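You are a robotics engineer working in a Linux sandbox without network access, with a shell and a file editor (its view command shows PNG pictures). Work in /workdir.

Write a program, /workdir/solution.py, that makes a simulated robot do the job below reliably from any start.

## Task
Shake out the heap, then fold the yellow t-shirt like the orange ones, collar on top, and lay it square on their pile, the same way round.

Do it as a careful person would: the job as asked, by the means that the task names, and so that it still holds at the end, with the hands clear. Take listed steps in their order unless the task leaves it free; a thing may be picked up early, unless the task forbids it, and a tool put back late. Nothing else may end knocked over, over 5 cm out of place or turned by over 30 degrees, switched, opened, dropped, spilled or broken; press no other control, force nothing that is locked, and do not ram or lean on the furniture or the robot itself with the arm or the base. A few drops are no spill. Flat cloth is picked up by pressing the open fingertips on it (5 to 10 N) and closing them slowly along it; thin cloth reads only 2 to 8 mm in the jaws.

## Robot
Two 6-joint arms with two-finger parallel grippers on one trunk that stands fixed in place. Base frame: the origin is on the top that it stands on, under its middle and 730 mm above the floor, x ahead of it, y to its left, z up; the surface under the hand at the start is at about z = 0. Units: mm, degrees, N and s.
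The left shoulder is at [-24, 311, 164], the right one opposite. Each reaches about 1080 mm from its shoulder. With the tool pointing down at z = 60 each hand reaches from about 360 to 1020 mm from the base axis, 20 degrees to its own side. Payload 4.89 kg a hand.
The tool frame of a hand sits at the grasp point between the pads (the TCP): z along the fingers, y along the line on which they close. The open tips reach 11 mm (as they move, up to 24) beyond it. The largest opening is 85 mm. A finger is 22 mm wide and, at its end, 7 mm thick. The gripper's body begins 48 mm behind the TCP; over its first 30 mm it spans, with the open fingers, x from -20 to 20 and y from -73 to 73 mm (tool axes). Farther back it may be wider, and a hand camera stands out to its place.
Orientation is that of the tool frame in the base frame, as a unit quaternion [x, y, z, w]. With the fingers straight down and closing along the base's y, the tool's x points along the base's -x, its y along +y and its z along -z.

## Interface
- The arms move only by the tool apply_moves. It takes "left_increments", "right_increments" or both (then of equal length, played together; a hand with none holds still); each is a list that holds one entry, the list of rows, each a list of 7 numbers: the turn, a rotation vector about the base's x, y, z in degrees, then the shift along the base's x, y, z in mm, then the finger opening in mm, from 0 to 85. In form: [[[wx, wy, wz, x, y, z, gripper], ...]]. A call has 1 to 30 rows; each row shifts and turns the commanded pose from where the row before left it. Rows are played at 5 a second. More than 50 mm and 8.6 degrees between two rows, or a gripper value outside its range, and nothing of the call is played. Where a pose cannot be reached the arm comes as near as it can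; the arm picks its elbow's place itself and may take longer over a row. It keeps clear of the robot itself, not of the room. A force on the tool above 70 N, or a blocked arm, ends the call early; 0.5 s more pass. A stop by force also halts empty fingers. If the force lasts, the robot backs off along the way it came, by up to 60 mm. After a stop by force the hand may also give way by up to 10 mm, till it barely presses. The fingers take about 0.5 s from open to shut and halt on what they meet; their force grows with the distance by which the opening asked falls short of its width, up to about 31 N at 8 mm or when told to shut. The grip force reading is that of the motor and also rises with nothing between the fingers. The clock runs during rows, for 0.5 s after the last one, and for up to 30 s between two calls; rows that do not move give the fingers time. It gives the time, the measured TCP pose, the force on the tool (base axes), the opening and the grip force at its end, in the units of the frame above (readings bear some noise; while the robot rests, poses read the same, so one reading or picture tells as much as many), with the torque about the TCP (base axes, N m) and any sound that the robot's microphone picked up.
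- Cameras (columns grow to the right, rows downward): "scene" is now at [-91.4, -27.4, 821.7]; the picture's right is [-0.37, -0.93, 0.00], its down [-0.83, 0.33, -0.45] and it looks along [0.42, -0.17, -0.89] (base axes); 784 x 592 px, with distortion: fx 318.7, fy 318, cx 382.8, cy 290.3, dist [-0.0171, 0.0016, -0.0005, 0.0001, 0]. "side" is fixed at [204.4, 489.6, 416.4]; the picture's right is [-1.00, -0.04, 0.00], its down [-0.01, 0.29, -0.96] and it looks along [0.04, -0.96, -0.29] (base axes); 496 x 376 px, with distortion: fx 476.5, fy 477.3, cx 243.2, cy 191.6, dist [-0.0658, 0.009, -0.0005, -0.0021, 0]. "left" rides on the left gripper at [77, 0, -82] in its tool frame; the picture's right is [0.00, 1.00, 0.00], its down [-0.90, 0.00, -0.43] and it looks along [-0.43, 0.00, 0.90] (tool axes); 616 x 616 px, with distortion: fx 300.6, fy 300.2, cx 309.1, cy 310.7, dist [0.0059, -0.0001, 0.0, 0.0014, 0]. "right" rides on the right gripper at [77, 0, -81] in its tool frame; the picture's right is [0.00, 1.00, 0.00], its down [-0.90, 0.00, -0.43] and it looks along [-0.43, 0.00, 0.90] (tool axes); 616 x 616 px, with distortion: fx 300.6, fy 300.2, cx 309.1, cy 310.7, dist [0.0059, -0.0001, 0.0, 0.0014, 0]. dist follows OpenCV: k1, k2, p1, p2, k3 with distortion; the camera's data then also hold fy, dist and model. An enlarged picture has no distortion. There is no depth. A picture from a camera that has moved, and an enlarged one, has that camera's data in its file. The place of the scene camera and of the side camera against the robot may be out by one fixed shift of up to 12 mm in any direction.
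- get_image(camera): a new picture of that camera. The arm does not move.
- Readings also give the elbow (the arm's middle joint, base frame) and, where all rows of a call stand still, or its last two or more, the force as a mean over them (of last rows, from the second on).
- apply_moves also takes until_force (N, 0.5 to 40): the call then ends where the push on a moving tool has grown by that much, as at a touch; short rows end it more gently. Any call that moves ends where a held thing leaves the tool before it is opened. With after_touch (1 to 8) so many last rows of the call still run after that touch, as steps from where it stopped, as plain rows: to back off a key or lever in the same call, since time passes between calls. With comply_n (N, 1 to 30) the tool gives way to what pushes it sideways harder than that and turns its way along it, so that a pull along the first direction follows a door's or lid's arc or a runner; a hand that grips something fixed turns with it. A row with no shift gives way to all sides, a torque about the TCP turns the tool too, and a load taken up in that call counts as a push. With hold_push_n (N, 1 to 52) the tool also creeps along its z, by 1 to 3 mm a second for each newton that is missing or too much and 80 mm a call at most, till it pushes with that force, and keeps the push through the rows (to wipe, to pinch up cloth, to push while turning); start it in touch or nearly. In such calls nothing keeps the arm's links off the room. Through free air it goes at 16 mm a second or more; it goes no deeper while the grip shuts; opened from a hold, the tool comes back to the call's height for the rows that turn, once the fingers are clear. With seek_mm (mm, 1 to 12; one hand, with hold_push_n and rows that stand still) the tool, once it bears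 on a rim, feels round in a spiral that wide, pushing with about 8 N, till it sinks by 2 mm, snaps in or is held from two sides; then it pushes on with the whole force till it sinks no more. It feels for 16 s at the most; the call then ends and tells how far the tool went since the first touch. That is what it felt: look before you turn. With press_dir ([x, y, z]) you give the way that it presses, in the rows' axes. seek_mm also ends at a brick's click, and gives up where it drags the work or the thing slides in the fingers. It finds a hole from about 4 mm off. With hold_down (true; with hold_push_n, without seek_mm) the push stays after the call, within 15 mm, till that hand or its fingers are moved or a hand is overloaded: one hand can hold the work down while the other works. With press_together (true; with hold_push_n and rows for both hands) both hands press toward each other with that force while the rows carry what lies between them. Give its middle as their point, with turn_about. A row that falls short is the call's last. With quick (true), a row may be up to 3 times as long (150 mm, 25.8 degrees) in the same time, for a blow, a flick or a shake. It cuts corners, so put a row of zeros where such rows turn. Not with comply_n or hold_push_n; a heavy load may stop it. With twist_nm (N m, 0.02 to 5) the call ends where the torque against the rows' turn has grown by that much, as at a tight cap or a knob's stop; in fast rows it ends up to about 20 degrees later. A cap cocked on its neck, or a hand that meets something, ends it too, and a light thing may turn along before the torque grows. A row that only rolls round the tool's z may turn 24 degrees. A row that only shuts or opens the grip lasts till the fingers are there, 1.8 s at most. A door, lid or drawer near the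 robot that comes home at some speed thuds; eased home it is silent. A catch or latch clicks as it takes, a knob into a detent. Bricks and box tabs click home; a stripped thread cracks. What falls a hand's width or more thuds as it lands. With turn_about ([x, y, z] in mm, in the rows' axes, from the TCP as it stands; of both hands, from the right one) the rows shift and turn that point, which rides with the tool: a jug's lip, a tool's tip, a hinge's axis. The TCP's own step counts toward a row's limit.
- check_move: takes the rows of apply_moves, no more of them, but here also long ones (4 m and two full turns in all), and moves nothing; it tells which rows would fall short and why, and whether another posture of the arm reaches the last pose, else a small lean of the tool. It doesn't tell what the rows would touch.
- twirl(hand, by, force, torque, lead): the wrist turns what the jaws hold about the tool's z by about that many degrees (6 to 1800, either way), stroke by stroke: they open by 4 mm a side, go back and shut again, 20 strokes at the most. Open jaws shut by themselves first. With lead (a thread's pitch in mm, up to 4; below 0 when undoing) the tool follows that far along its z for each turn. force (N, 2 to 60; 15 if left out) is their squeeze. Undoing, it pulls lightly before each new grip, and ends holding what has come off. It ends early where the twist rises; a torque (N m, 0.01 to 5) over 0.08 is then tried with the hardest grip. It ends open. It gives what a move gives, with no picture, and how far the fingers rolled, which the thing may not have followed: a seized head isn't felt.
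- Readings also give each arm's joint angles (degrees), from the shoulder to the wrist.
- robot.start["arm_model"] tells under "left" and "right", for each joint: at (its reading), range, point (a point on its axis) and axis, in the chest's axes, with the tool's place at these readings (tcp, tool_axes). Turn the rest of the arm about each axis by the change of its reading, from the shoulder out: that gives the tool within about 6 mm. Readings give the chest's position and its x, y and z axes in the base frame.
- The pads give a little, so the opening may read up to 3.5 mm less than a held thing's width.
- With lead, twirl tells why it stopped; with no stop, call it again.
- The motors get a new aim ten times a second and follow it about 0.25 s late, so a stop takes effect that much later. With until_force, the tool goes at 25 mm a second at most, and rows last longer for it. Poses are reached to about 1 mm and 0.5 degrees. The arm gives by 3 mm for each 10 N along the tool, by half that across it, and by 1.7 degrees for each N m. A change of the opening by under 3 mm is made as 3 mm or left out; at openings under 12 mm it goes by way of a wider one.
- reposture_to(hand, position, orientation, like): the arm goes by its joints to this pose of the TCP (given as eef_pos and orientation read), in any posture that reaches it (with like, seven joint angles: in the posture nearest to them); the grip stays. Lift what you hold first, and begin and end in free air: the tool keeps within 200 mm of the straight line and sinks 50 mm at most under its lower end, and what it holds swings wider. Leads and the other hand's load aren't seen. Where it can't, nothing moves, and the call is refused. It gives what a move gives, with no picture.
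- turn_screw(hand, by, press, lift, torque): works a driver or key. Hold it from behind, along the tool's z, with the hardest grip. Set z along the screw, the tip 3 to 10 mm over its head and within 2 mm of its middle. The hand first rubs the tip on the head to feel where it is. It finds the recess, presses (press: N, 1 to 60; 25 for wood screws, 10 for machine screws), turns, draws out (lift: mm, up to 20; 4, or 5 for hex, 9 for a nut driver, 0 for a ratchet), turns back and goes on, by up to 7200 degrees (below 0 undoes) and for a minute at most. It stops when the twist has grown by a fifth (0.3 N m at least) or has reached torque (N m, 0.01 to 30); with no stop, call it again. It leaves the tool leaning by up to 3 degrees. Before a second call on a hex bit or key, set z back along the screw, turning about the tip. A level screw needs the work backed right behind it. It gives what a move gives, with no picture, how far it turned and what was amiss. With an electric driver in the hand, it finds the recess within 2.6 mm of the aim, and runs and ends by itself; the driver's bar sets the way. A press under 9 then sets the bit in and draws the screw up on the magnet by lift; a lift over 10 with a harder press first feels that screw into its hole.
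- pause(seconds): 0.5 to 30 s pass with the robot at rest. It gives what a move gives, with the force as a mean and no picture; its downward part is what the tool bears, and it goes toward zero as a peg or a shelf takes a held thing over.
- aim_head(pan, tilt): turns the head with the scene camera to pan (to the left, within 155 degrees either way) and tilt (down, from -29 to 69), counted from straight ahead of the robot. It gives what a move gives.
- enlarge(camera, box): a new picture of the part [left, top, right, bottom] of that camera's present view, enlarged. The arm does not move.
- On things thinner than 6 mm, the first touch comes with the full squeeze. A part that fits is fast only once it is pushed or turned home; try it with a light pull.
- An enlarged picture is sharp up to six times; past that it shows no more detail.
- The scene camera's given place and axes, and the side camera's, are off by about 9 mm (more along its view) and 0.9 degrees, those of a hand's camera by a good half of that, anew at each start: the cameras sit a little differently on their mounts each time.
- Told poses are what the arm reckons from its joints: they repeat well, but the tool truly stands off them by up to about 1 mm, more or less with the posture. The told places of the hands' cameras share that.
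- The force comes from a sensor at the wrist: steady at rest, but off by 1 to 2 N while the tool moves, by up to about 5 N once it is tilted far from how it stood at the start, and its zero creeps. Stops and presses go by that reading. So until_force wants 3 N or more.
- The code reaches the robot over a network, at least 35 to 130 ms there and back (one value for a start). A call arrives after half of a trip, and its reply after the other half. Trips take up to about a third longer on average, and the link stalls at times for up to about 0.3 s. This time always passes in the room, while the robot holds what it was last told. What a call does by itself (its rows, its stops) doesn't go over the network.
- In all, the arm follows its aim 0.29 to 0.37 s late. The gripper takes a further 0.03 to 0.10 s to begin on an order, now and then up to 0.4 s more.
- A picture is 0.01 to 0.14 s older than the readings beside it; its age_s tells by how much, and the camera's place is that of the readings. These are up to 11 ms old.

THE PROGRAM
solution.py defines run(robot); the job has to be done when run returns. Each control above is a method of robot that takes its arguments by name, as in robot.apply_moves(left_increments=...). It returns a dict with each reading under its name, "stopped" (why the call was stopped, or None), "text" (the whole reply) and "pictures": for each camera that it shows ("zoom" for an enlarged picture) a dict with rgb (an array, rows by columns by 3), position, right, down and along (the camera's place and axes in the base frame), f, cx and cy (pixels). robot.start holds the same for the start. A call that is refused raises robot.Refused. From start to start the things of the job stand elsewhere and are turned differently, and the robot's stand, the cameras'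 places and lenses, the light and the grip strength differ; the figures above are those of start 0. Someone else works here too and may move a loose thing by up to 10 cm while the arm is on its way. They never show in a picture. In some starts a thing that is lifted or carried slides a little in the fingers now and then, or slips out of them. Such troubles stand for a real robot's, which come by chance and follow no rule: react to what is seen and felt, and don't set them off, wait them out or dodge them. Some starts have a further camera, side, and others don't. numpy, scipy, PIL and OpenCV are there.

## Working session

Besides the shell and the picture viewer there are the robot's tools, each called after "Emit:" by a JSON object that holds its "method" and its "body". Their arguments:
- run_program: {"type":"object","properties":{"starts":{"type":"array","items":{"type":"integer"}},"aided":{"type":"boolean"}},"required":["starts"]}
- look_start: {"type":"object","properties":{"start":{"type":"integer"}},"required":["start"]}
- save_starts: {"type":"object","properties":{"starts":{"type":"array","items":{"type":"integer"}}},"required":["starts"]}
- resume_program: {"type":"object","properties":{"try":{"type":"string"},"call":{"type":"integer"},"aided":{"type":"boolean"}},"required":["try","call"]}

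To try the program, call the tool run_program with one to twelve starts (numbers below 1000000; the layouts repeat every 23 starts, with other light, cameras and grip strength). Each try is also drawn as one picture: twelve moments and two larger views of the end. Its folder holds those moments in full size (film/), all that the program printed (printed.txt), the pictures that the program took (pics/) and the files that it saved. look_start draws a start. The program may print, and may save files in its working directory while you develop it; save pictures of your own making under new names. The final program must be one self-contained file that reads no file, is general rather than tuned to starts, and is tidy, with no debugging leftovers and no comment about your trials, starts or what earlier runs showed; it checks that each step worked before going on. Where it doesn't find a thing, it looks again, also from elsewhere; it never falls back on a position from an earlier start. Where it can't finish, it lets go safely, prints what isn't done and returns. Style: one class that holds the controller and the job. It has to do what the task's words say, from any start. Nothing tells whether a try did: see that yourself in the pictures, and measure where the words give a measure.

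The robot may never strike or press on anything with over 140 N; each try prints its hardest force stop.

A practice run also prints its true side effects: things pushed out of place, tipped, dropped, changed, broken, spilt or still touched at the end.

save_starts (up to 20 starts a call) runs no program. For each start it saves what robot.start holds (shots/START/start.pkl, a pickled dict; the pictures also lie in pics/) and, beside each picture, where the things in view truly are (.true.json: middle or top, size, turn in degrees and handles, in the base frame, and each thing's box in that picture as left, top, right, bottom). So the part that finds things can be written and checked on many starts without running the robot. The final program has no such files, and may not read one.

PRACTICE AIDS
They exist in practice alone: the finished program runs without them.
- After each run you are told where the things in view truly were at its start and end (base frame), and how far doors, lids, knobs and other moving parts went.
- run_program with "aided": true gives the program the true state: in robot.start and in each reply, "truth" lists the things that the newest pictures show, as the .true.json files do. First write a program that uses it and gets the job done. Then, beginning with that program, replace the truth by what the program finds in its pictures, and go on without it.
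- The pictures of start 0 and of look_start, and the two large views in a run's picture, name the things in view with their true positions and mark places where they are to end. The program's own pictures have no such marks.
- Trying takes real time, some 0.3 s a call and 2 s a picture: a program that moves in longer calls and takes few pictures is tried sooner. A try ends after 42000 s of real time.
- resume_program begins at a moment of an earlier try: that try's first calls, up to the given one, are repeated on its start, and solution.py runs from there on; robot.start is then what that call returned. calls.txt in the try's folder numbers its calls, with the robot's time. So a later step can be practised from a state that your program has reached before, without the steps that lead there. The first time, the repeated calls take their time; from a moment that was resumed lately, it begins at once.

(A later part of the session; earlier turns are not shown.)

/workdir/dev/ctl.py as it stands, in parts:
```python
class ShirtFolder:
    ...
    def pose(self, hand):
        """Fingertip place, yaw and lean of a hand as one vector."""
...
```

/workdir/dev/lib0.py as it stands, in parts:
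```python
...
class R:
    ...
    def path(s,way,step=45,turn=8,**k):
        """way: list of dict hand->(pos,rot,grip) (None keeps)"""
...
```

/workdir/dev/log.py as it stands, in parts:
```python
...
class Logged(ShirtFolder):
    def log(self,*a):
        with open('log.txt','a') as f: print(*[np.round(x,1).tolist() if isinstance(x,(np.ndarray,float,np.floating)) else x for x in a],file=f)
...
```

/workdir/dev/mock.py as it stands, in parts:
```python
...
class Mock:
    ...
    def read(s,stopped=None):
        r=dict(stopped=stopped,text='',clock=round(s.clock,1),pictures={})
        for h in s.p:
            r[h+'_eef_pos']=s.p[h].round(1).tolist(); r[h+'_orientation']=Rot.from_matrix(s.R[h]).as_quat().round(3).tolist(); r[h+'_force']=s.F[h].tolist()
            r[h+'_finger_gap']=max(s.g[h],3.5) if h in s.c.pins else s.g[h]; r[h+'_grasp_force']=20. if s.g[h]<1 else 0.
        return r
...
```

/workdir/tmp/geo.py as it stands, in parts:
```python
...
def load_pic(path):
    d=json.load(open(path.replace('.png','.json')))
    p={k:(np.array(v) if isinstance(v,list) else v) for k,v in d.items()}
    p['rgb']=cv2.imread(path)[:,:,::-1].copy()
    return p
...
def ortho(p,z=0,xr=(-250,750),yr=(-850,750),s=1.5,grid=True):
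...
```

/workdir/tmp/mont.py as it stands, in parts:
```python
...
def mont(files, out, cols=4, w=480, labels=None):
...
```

View /workdir/tmp/m2.png

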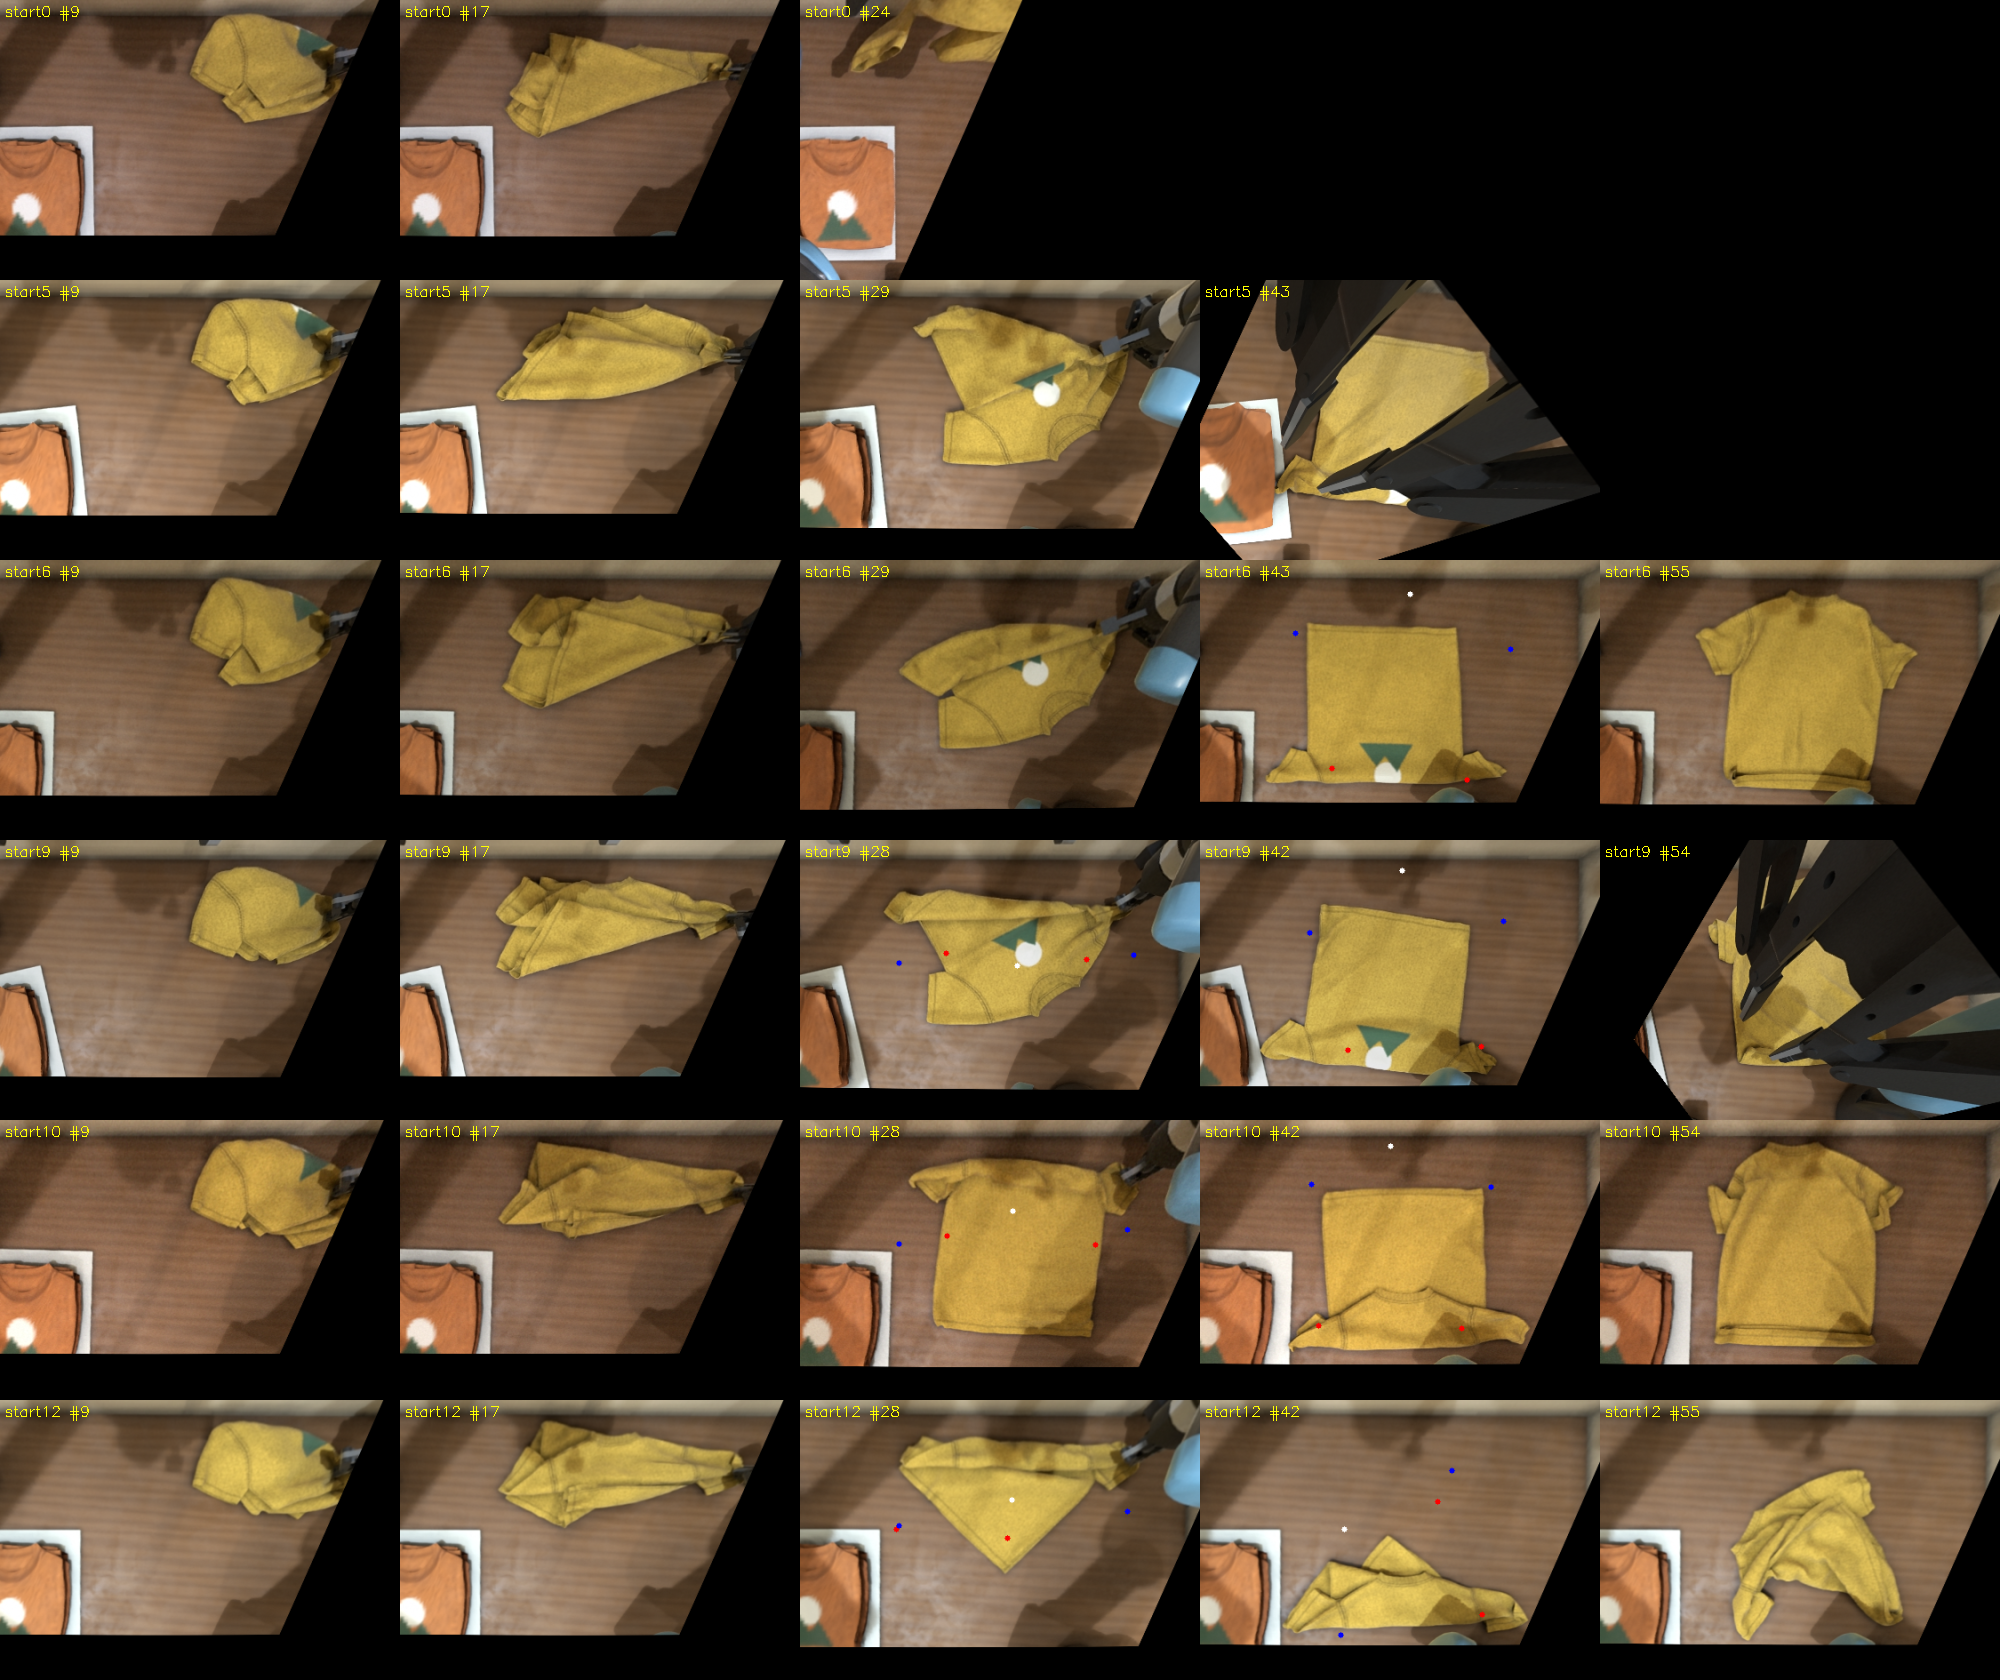

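View /workdir/tmp/m1.png

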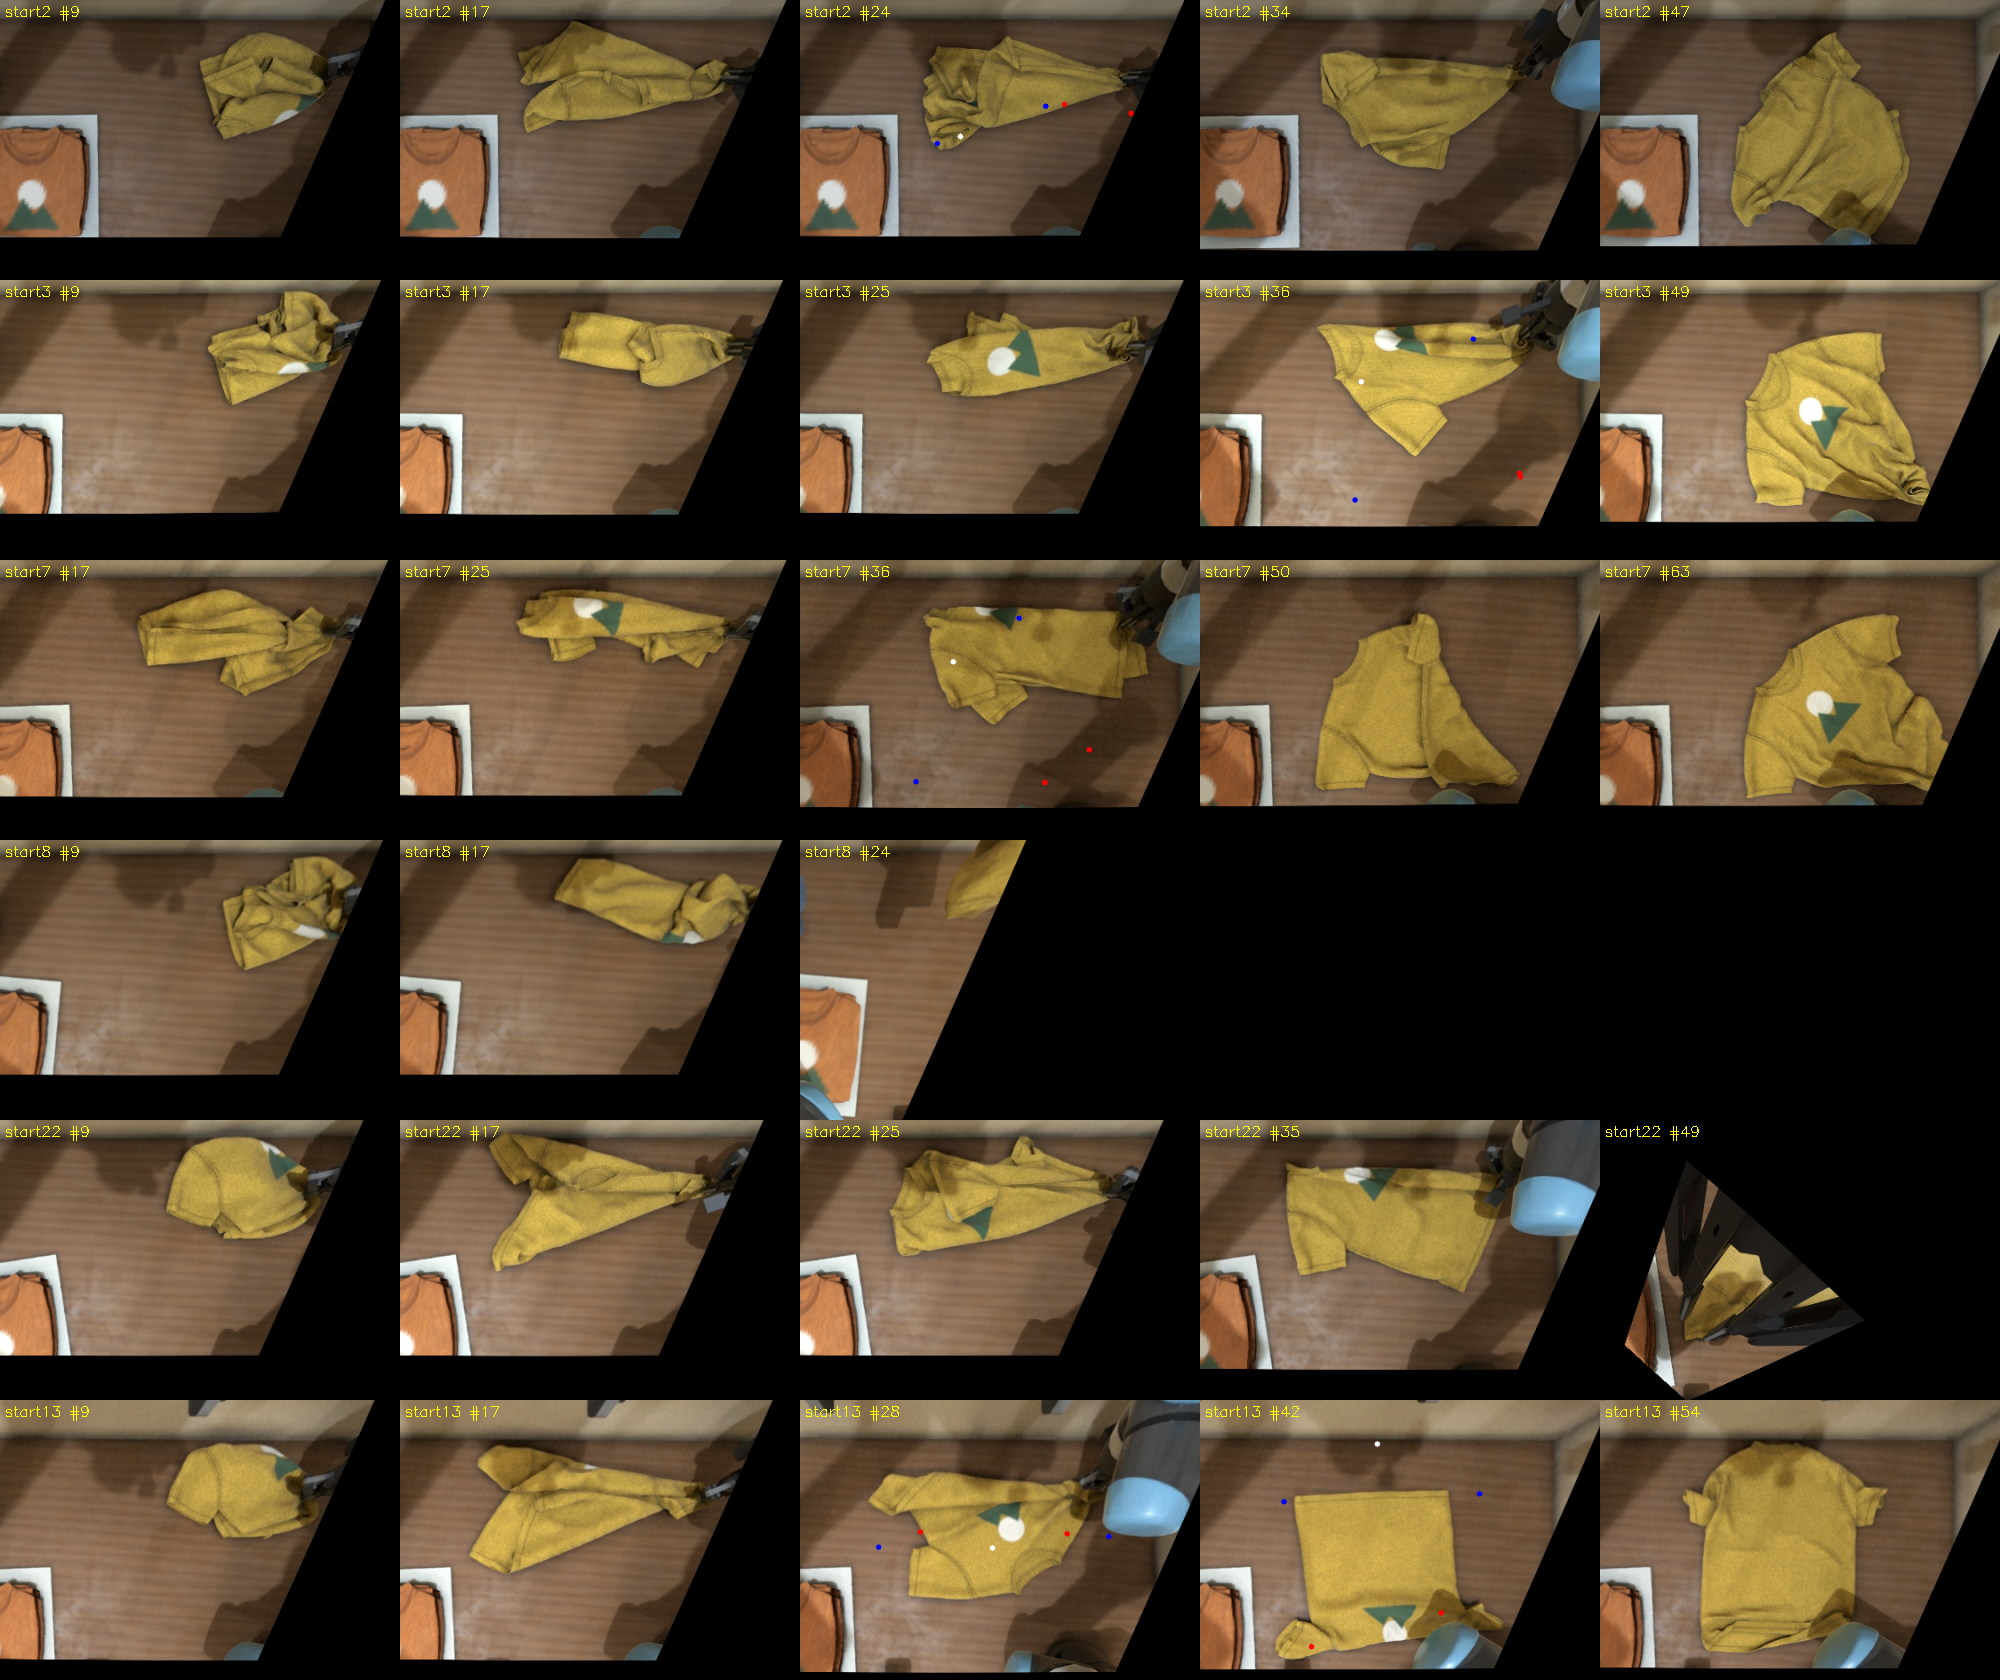

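```bash
cd /workdir; for i in 0 5 6 9 10 12 2 3 7 8 22 13; do echo "== $i"; python3 - $i <<'E'
import sys,re
L=open(f'runs/006_start{sys.argv[1]}/log.txt').read().split('\n')
t0=0; out=[]
for j,l in enumerate(L):
    m=re.match(r'#(\d+) t=([\d.]+) real=(\d+) (\w+) \[(\d*)\] (.*)',l)
    if m:
        t=float(m[2]); 
        if m[1]=='5' or 'hold_push' in m[6]:
            g=[x.split('gap ')[1] for x in L[j+1:j+3] if 'gap ' in x]
            out.append(f"#{m[1]} {t-t0:.1f}s gap{g}")
        elif m[4]=='apply_moves' and t-t0>0.2*int(m[5])+1.6: out.append(f"slow#{m[1]} {m[5]}r {t-t0:.1f}s")
        t0=t
    if l.startswith(('taut','right holds')): out.append(l)
    if l.startswith('tip'): out.append('len'+l.split('length')[1])
print('; '.join(out))
print([l[:260] for l in L if l.startswith(('Trouble','solution.Trouble')) or 'Trouble:' in l])
E
done; grep -h "T {" runs/006_start{2,3,7,8}/log.txt | awk 'length<400' | cut -c1-170 | grep -v "0.17" | head -24
```

```text
== 0
slow#2 2r 2.1s; #5 8.8s gap['85.1', '4.0']; len 279.4; #10 7.1s gap['5.3']; slow#13 11r 4.0s; len 476.3; #17 7.1s gap['4.3']; len 320.6
['<run_path>.Trouble: move stopped: stopped in row 9 (right hand): the held thing left the tool; the commanded pose is now the measured one']
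== 5
#5 12.2s gap['85.2', '5.6']; len 282.1; #10 7.3s gap['4.8']; len 500.6; #16 7.2s gap['3.2']; slow#17 5r 2.8s; taut 570.5; #25 7.4s gap['4.4']; right holds 3; taut 521.9; slow#29 19r 5.6s; slow#30 6r 2.9s
['<run_path>.Trouble: the yellow shirt is not in view']
== 6
#5 12.8s gap['85.0', '4.7']; len 285.4; #10 7.1s gap['4.7']; len 494.5; #16 7.3s gap['2.7']; taut 562.1; #25 7.1s gap['4.3']; right holds 3; taut 534.0; slow#29 19r 5.7s; #35 7.3s gap['3.9', '4.7']; taut 326.2
[]
== 9
#5 8.0s gap['85.3', '4.4']; len 300.1; #10 2.8s gap['2.3']; len 512.9; #16 7.1s gap['3.9']; taut 575.7; #25 7.1s gap['4.4']; right holds 3; slow#26 7r 3.2s; taut 532.6; #35 7.3s gap['4.7', '4.7']; taut 322.5
[]
== 10
#5 3.9s gap['85.3', '7.6']; len 290.6; #10 7.0s gap['4.9']; len 497.8; #16 6.9s gap['4.9']; taut 531.8; #25 7.1s gap['5.1']; right holds 3; taut 517.3; slow#30 6r 2.8s; #35 7.3s gap['4.9', '4.3']; taut 341.9; slow#40 6r 2.9s
[]
== 12
#5 7.6s gap['85.1', '6.5']; len 286.6; #10 7.1s gap['3.6']; len 495.0; #16 7.1s gap['6.5']; taut 503.6; #25 7.1s gap['5.1']; right holds 3; taut 515.3; #35 7.1s gap['5.5', '3.2']; slow#37 12r 4.5s; taut 338.0
[]
== 2
#5 12.0s gap['85.1', '3.3']; len 269.3; #10 7.4s gap['4.8']; len 452.8; #17 2.7s gap['2.4']; slow#18 18r 5.4s; len 444.8; #21 7.3s gap['5.3']; taut 500.9; #30 2.9s gap['4.4']; right holds 1; slow#31 7r 3.2s; taut 361.7; #40 7.3s gap['4.4', '6.4']; taut 284.7
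['<run_path>.Trouble: move stopped: stopped in row 3 (left hand): the arm was blocked (arm near the other arm); the commanded pose is now the measured one']
== 3
#5 3.3s gap['85.2', '4.5']; len 250.4; #10 7.4s gap['5.1']; len 357.3; #17 7.2s gap['6.3']; slow#18 18r 5.3s; len 431.8; #21 7.1s gap['4.8']; taut 460.3; #30 7.1s gap['4.8']; right holds 1; taut 381.6; slow#35 6r 2.9s; #40 2.3s gap['0.0', '0.0']
['<run_path>.Trouble: the right hand holds no cloth']
== 7
#5 8.0s gap['85.1', '2.0']; len 270.4; #10 7.1s gap['3.9']; len 412.7; #17 7.2s gap['4.5']; slow#18 18r 5.2s; len 457.3; #21 7.7s gap['4.8']; slow#22 5r 2.7s; taut 463.5; #30 7.2s gap['3.6']; right holds 1; taut 443.5; slow#35 7r 3.3s; #40 7.3s gap['5.3', '3.6']; taut 399.7
[]
== 8
#5 3.2s gap['85.2', '6.4']; slow#6 24r 6.5s; len 216.6; #10 2.7s gap['3.6']; len 372.0; #17 7.2s gap['7.6']; len 320.3
['<run_path>.Trouble: move stopped: stopped in row 8 (right hand): the held thing left the tool; the commanded pose is now the measured one']
== 22
slow#2 3r 2.3s; #5 8.2s gap['85.1', '4.4']; len 301.2; #10 7.3s gap['4.4']; len 487.6; #17 11.8s gap['3.7']; len 471.8; #21 7.3s gap['3.7']; taut 516.2; #30 7.2s gap['4.4']; right holds 1; taut 444.2
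['<run_path>.Trouble: the yellow shirt is not in view']
== 13
slow#2 3r 2.3s; #5 12.9s gap['85.1', '6.0']; len 292.2; #10 7.1s gap['3.2']; len 524.6; #16 7.2s gap['4.4']; taut 573.8; #25 7.3s gap['3.9']; right holds 3; taut 525.4; #35 7.3s gap['4.4', '2.3']; taut 328.4
[]
      T {'top_z': 65, 'own_corners': [[564, -312, 7], [521, -284, 19], [500, -257, 15], [535, -256, 1]], 'lies_open': 0.24, 'neck': [378, -300, 8]}
      T {'top_z': 655, 'own_corners': [[557, 57, 274], [532, 73, 102], [408, 20, 136], [479, 48, 651]], 'lies_open': 0.12, 'neck': [439, 103, 394]}
      T {'top_z': 64, 'own_corners': [[592, -186, 8], [537, -77, 2], [398, -84, 4], [502, -512, 42]], 'lies_open': 0.38, 'neck': [473, -291, 21]}
      T {'top_z': 61, 'own_corners': [[518, -285, 23], [523, -500, 22], [515, -154, 21], [365, -104, 31]], 'lies_open': 0.38, 'neck': [565, -106, 2]}
      T {'top_z': 395, 'own_corners': [[445, -395, 223], [426, -544, 366], [441, -353, 121], [357, -108, 346]], 'lies_open': 0.21, 'neck': [373, -160, 234]}
      T {'top_z': 43, 'own_corners': [[425, -371, 2], [525, -487, 1], [318, -327, 1], [469, -118, 10]], 'lies_open': 0.42, 'neck': [392, -143, 14]}
      T {'top_z': 43, 'own_corners': [[425, -371, 2], [525, -487, 1], [318, -327, 1], [469, -118, 10]], 'lies_open': 0.42, 'neck': [392, -143, 14]}
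      T {'top_z': 534, 'own_corners': [[416, -470, 287], [428, -490, 488], [404, -146, 525], [461, -340, 104]], 'lies_open': 0.16, 'neck': [462, -184, 291]}
      T {'top_z': 41, 'own_corners': [[380, -482, 2], [195, -417, 2], [186, -128, 14], [601, -321, 10]], 'lies_open': 0.66, 'neck': [437, -162, 5]}
      T {'top_z': 41, 'own_corners': [[380, -482, 2], [195, -417, 2], [186, -128, 14], [601, -321, 10]], 'lies_open': 0.66, 'neck': [437, -162, 5]}
      T {'top_z': 41, 'own_corners': [[380, -482, 2], [195, -417, 2], [186, -128, 14], [601, -321, 10]], 'lies_open': 0.66, 'neck': [437, -162, 5]}
      T {'top_z': 535, 'own_corners': [[417, -553, 530], [417, -560, 319], [360, -436, 94], [419, -240, 521]], 'lies_open': 0.14, 'neck': [366, -282, 281]}
      T {'top_z': 51, 'own_corners': [[190, -521, 23], [343, -563, 2], [568, -394, 8], [202, -214, 26]], 'lies_open': 0.61, 'neck': [370, -238, 5]}
      T {'top_z': 57, 'own_corners': [[578, -374, 11], [519, -408, 29], [514, -270, 5], [536, -284, 1]], 'lies_open': 0.22, 'neck': [479, -287, 28]}
      T {'top_z': 655, 'own_corners': [[560, 96, 275], [561, 33, 287], [496, 57, 633], [499, 48, 637]], 'lies_open': 0.1, 'neck': [481, 105, 390]}
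      T {'top_z': 64, 'own_corners': [[596, -185, 8], [582, -217, 2], [514, -501, 25], [519, -511, 26]], 'lies_open': 0.23, 'neck': [518, -291, 49]}
      T {'top_z': 44, 'own_corners': [[561, -512, 44], [572, -519, 31], [590, -177, 10], [591, -270, 4]], 'lies_open': 0.31, 'neck': [448, -117, 11]}
      T {'top_z': 401, 'own_corners': [[465, -543, 375], [476, -558, 337], [429, -200, 200], [426, -300, 132]], 'lies_open': 0.14, 'neck': [414, -112, 346]}
      T {'top_z': 43, 'own_corners': [[562, -528, 1], [529, -523, 1], [383, -179, 2], [289, -275, 5]], 'lies_open': 0.45, 'neck': [516, -102, 4]}
      T {'top_z': 43, 'own_corners': [[562, -528, 1], [529, -523, 1], [383, -179, 2], [289, -275, 5]], 'lies_open': 0.45, 'neck': [516, -102, 4]}
      T {'top_z': 535, 'own_corners': [[432, -539, 478], [420, -535, 464], [405, -436, 124], [404, -134, 527]], 'lies_open': 0.12, 'neck': [437, -200, 263]}
      T {'top_z': 55, 'own_corners': [[237, -520, 2], [245, -518, 6], [547, -414, 1], [185, -148, 13]], 'lies_open': 0.63, 'neck': [452, -163, 2]}
      T {'top_z': 55, 'own_corners': [[237, -520, 2], [245, -518, 6], [547, -414, 1], [185, -148, 13]], 'lies_open': 0.63, 'neck': [452, -163, 2]}
      T {'top_z': 55, 'own_corners': [[237, -520, 2], [245, -518, 6], [547, -414, 1], [185, -148, 13]], 'lies_open': 0.63, 'neck': [452, -163, 2]}
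```

```bash
cd /workdir; for i in 0 8; do sed -n '/^#16/,/Traceback/p' runs/006_start$i/log.txt | cut -c1-200 | grep -v "^left_\|^right"; done; sed -n '/^#29/,/Traceback/p' runs/006_start5/log.txt | cut -c1-200;  sed -n '/^#44/,/Traceback/p' runs/006_start2/log.txt | cut -c1-200; grep -h tight runs/006*/log.txt | sort -k3 -n | head; cat runs/006_start6/pics/*.json | head -c 600; ls runs/006_start6/pics/*.png | xargs -n1 basename | tr '\n' ' '
```

```text
#16 t=38.5 real=33 apply_moves [7] {'quick': True} 
      left [326, 382, 430, 0, 0, 0] F [-0.6, 0.9, -0.1] gap 85.1
      right [433, -56, 2, -81, 0, 0] F [-0.6, 0.1, 1.6] gap 40.9
#17 t=45.6 real=360 apply_moves [5] {'hold_push_n': 7.0} 
      right [435, -55, 3, -81, 0, 0] F [1.9, -0.7, 6.6] gap 4.3
      tight right 7.8 row 7 of 19 [491.0, 52.0, 640.0, -81.0, 25.0, 0.0, 0.0]
#18 t=48.3 real=123 apply_moves [18] {'quick': True} 
      left [326, 382, 430, 0, 0, 0] F [-0.5, 0.8, 0.0] gap 85.1
      right [488, 49, 631, -81, 24, 0] F [-0.2, 0.1, -1.9] gap 4.0
#19 t=None real=5 get_image [] {'camera': 'left'} 
      T {'top_z': 647, 'own_corners': [[484, -36, 334], [479, 68, 642], [522, -22, 251], [482, 135, 89]], 'lies_open': 0.13, 'neck': [499, 3, 149]}
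tip [592.0, -254.0] [0.5, -0.9] length 320.6
#20 t=51.3 real=144 apply_moves [9] {'quick': True} STOP clock: 51.3

      left [582, -239, 23, 31, 17, 10] F [-0.4, 0.3, -0.4] gap 40.3
Traceback (most recent call last):
#16 t=28.6 real=97 apply_moves [7] {'quick': True} 
      left [325, 376, 430, 0, 0, 0] F [-0.4, -0.3, -0.2] gap 85.2
      right [558, -161, 6, 19, 0, 0] F [-1.0, -0.5, 7.6] gap 40.4
#17 t=35.8 real=407 apply_moves [5] {'hold_push_n': 7.0} 
      right [559, -161, 7, 20, 0, 0] F [1.3, -0.2, 7.4] gap 7.6
      tight right 11.0 row 7 of 19 [490.0, 46.0, 640.0, 20.0, 25.0, 0.0, 0.0]
#18 t=38.5 real=128 apply_moves [18] {'quick': True} 
      left [325, 376, 430, 0, 0, 0] F [-0.6, -0.3, 0.1] gap 85.2
      right [489, 45, 636, 20, 25, 0] F [0.3, 0.4, -1.3] gap 7.2
#19 t=None real=3 get_image [] {'camera': 'left'} 
      T {'top_z': 662, 'own_corners': [[583, 77, 600], [497, 73, 628], [561, 125, 246], [561, 63, 246]], 'lies_open': 0.09, 'neck': [435, 41, 194]}
tip [588.0, -260.0] [0.5, -0.9] length 320.3
#20 t=41.4 real=139 apply_moves [9] {'quick': True} STOP clock: 41.4
      left [578, -245, 47, 31, 8, 6] F [-0.3, -0.3, 0.4] gap 40.4
Traceback (most recent call last):
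#29 t=81.0 real=204 apply_moves [19] {'quick': True} 
      left [207, 29, 41, -49, 11, 0] F [4.7, -2.8, 35.3] gap 3.6
      right [208, -490, 30, -71, -19, -10] F [0.3, 1.4, -0.9] gap 4.4
#30 t=83.9 real=48 apply_moves [6] {'quick': True} 
      left [203, 32, 121, -49, 1, 0] F [0.2, -0.9, -0.5] gap 45.2
      right [207, -490, 29, -70, -20, -10] F [0.0, -0.6, -0.6] gap 44.9
#31 t=None real=2 get_image [] {'camera': 'right'} 
      T {'top_z': 44, 'own_corners': [[506, -423, 2], [554, -78, 6], [194, 39, 35], [188, -471, 4]], 'lies_open': 0.73, 'neck': [279, -212, 2]}
#32 t=None real=2 get_image [] {'camera': 'scene'} 
      T {'top_z': 44, 'own_corners': [[506, -423, 2], [554, -78, 6], [194, 39, 35], [188, -471, 4]], 'lies_open': 0.73, 'neck': [279, -212, 2]}
#33 t=None real=2 get_image [] {'camera': 'left'} 
      T {'top_z': 44, 'own_corners': [[506, -423, 2], [554, -78, 6], [194, 39, 35], [188, -471, 4]], 'lies_open': 0.73, 'neck': [279, -212, 2]}
Traceback (most recent call last):
#44 t=105.7 real=99 apply_moves [19] {'quick': True} 
      left [189, -211, 26, -18, 10, -30] F [0.4, -3.3, 0.4] gap 3.3
      right [188, -495, 25, -77, -27, 0] F [-1.3, 3.0, 1.8] gap 5.5
#45 t=106.8 real=17 apply_moves [6] {'quick': True} STOP clock: 106.8
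left_eef_pos: [187.3, -197.9, 49.1]
left_orientation: [0.146, 0.955, -0.246, 0.084]
left_force: [0.3, -0.9, 0.2]
left_moment: [0.11, 0.06, -0.02]
left_finger_gap: 55.2
left_grasp_force: 0.0
left_joint angles: [62.7, 27.3, 0.0, 120.4, 176.7, 81.5, 47.4]
left_elbow: [143.2, 244.0, 542.0]

      left [189, -210, 28, -17, 5, -30] F [0.3, -0.9, 0.2] gap 55.2
      right [188, -496, 30, -77, -29, 0] F [-1.1, 0.4, 1.9] gap 55.7
Traceback (most recent call last):
{"position": [312.0, -11.9, 456.6], "right": [0.0004, 1.0, 0.0008], "down": [0.902, -0.0008, 0.4317], "along": [0.4317, 0.0006, -0.902], "f": 300.6, "cx": 309.1, "cy": 310.7, "fy": 300.2, "dist": [0.0059, -0.0001, 0.0, 0.0014, 0], "model": "radial", "age_s": 0.053}{"position": [346.4, -421.9, 351.8], "right": [-0.0006, 1.0, 0.0006], "down": [0.9019, 0.0003, 0.4319], "along": [0.4319, 0.0008, -0.9019], "f": 300.6, "cx": 309.1, "cy": 310.7, "fy": 300.2, "dist": [0.0059, -0.0001, 0.0, 0.0014, 0], "model": "radial", "age_s": 0.024}{"position": [-93.0, -29.0, 820.9], "right": [-0.3973, -0.9177, 0.0000_left.png 000_right.png 000_scene.png 000_side.png 003_left.png 004_right.png 009_left.png 015_scene.png 017_left.png 025_scene.png 029_left.png 030_scene.png 037_scene.png 041_right.png 042_scene.png 043_left.png 049_scene.png 053_right.png 054_scene.png 055_left.png 
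```

```bash
cd /workdir; python3 - <<'E'
import sys; sys.path[:0]=['tmp']
from geo import *; from mont import mont
ims=[]
for f in ['006_start6/pics/043_left','006_start5/pics/029_left','006_start7/pics/063_left','006_start10/pics/054_left']:
    ims.append(ortho(load_pic(f'runs/{f}.png'),3,(660,120)[::-1],(-560,80),0.7))
mont(ims,'tmp/m1.png',2,914)
E
```

```text
(no output)
```

View /workdir/tmp/m1.png

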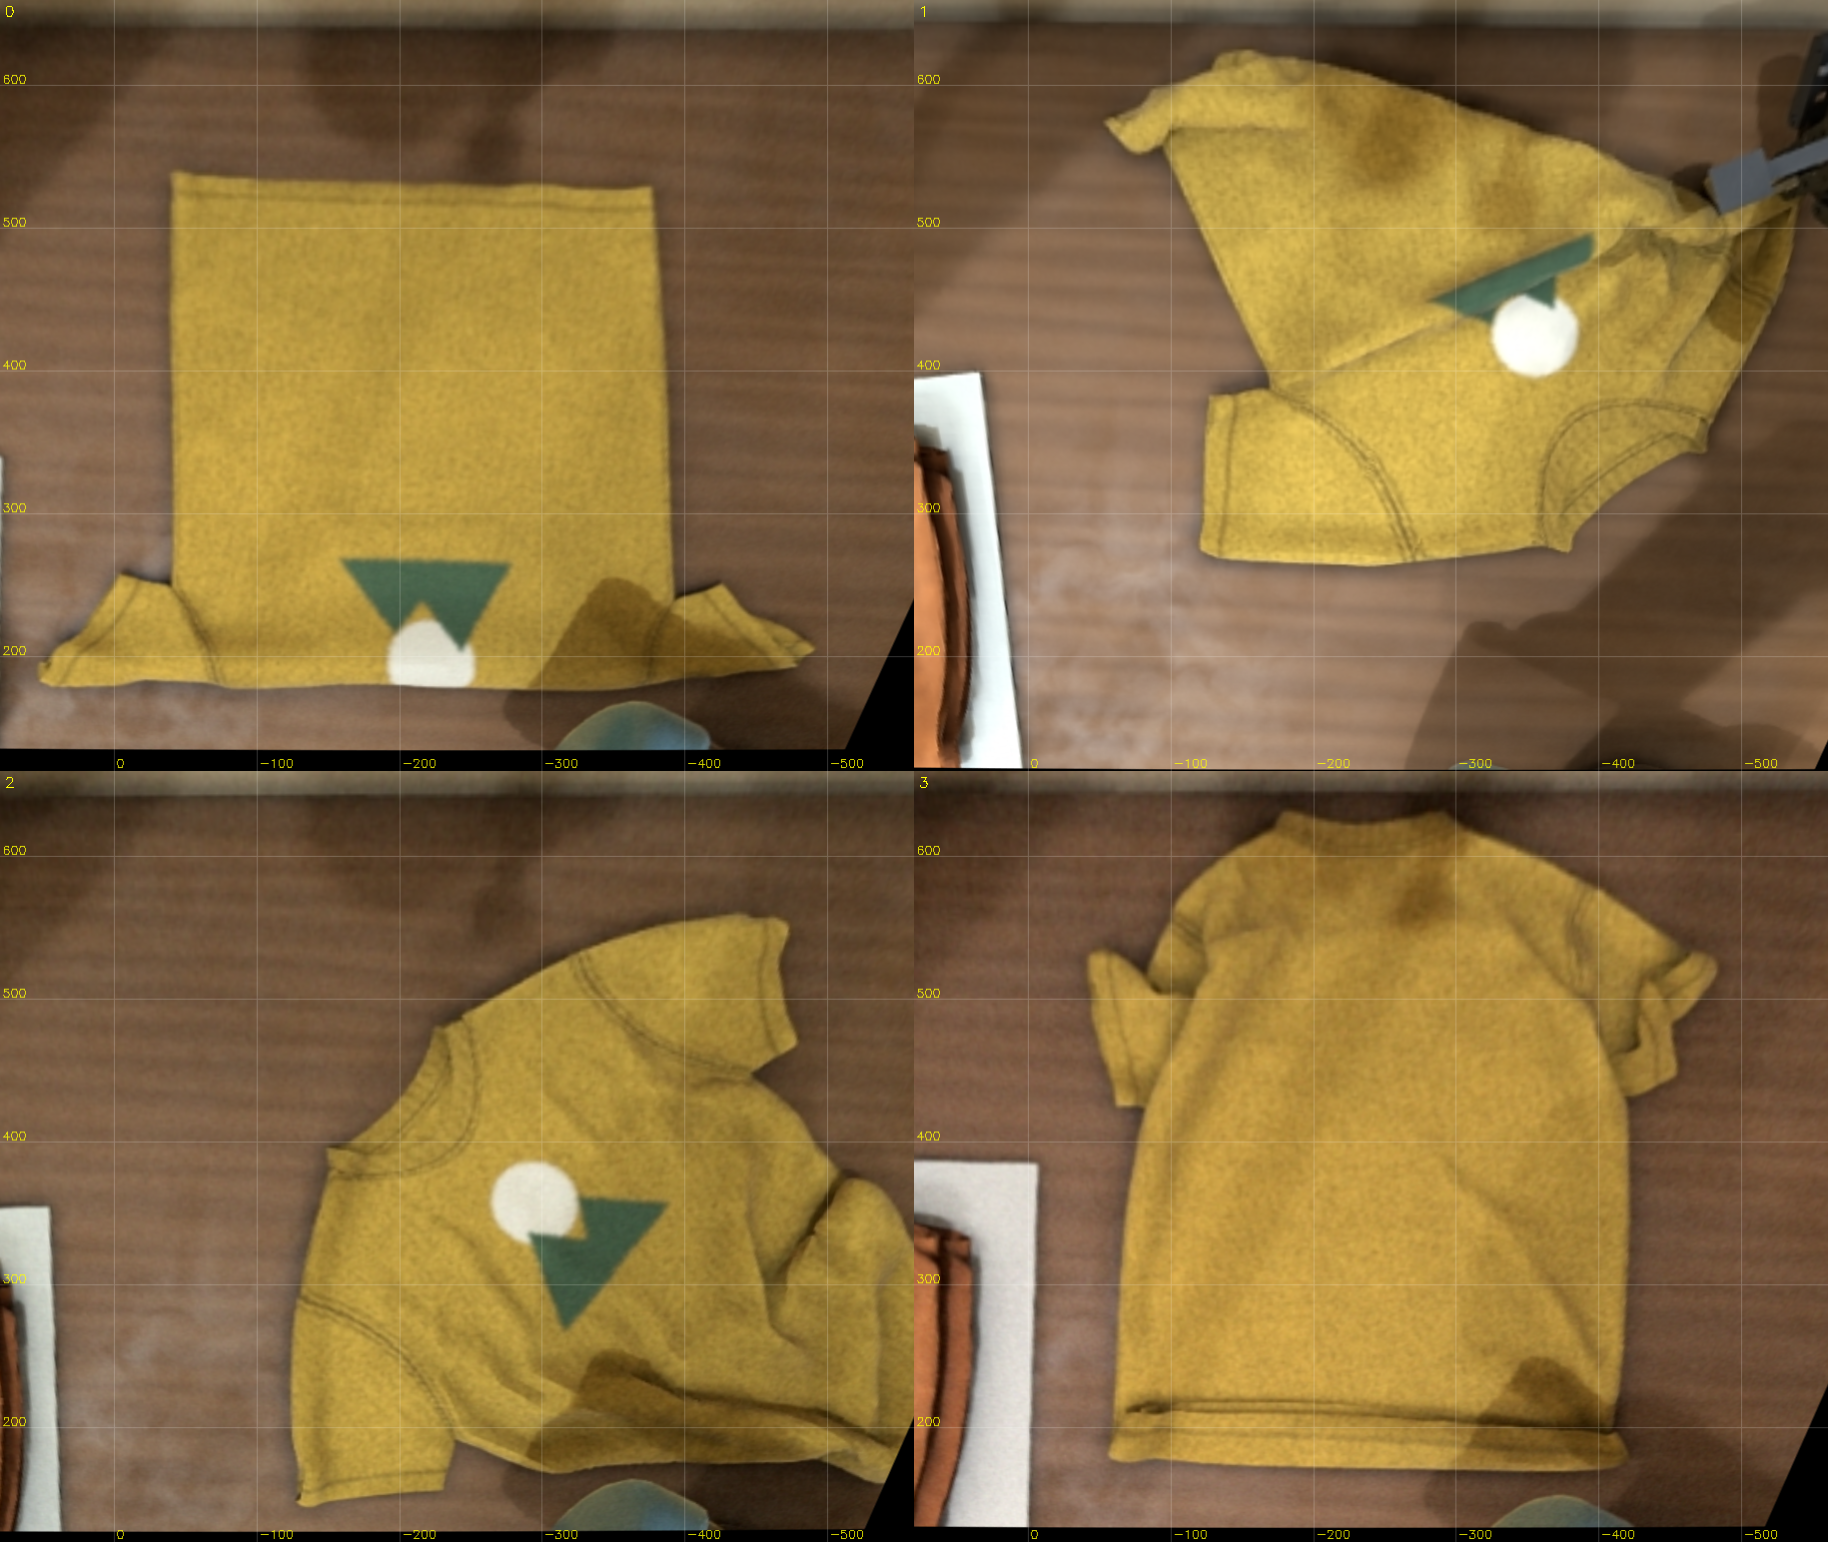

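```bash
cd /workdir
python3 - <<'E'
import sys; sys.path[:0]=['tmp']
from geo import *; from mont import mont
ims=[]
for i,c in [(6,(283,-137)),(10,(283,-137)),(2,(263,-119)),(7,(263,-119))]:
    ims.append(ortho(load_pic(f'runs/006_start{i}/pics/004_right.png'),10,(c[0]-160,c[0]+160),(c[1]-160,c[1]+160),0.7))
for i,c in [(6,(283,-137)),(10,(283,-137)),(2,(263,-119)),(7,(263,-119))]:
    ims.append(ortho(load_pic(f'runs/006_start{i}/pics/003_left.png'),10,(c[0]-160,c[0]+160),(c[1]-160,c[1]+160),0.7))
mont(ims,'tmp/m1.png',4,400)
E
```

```text
(no output)
```

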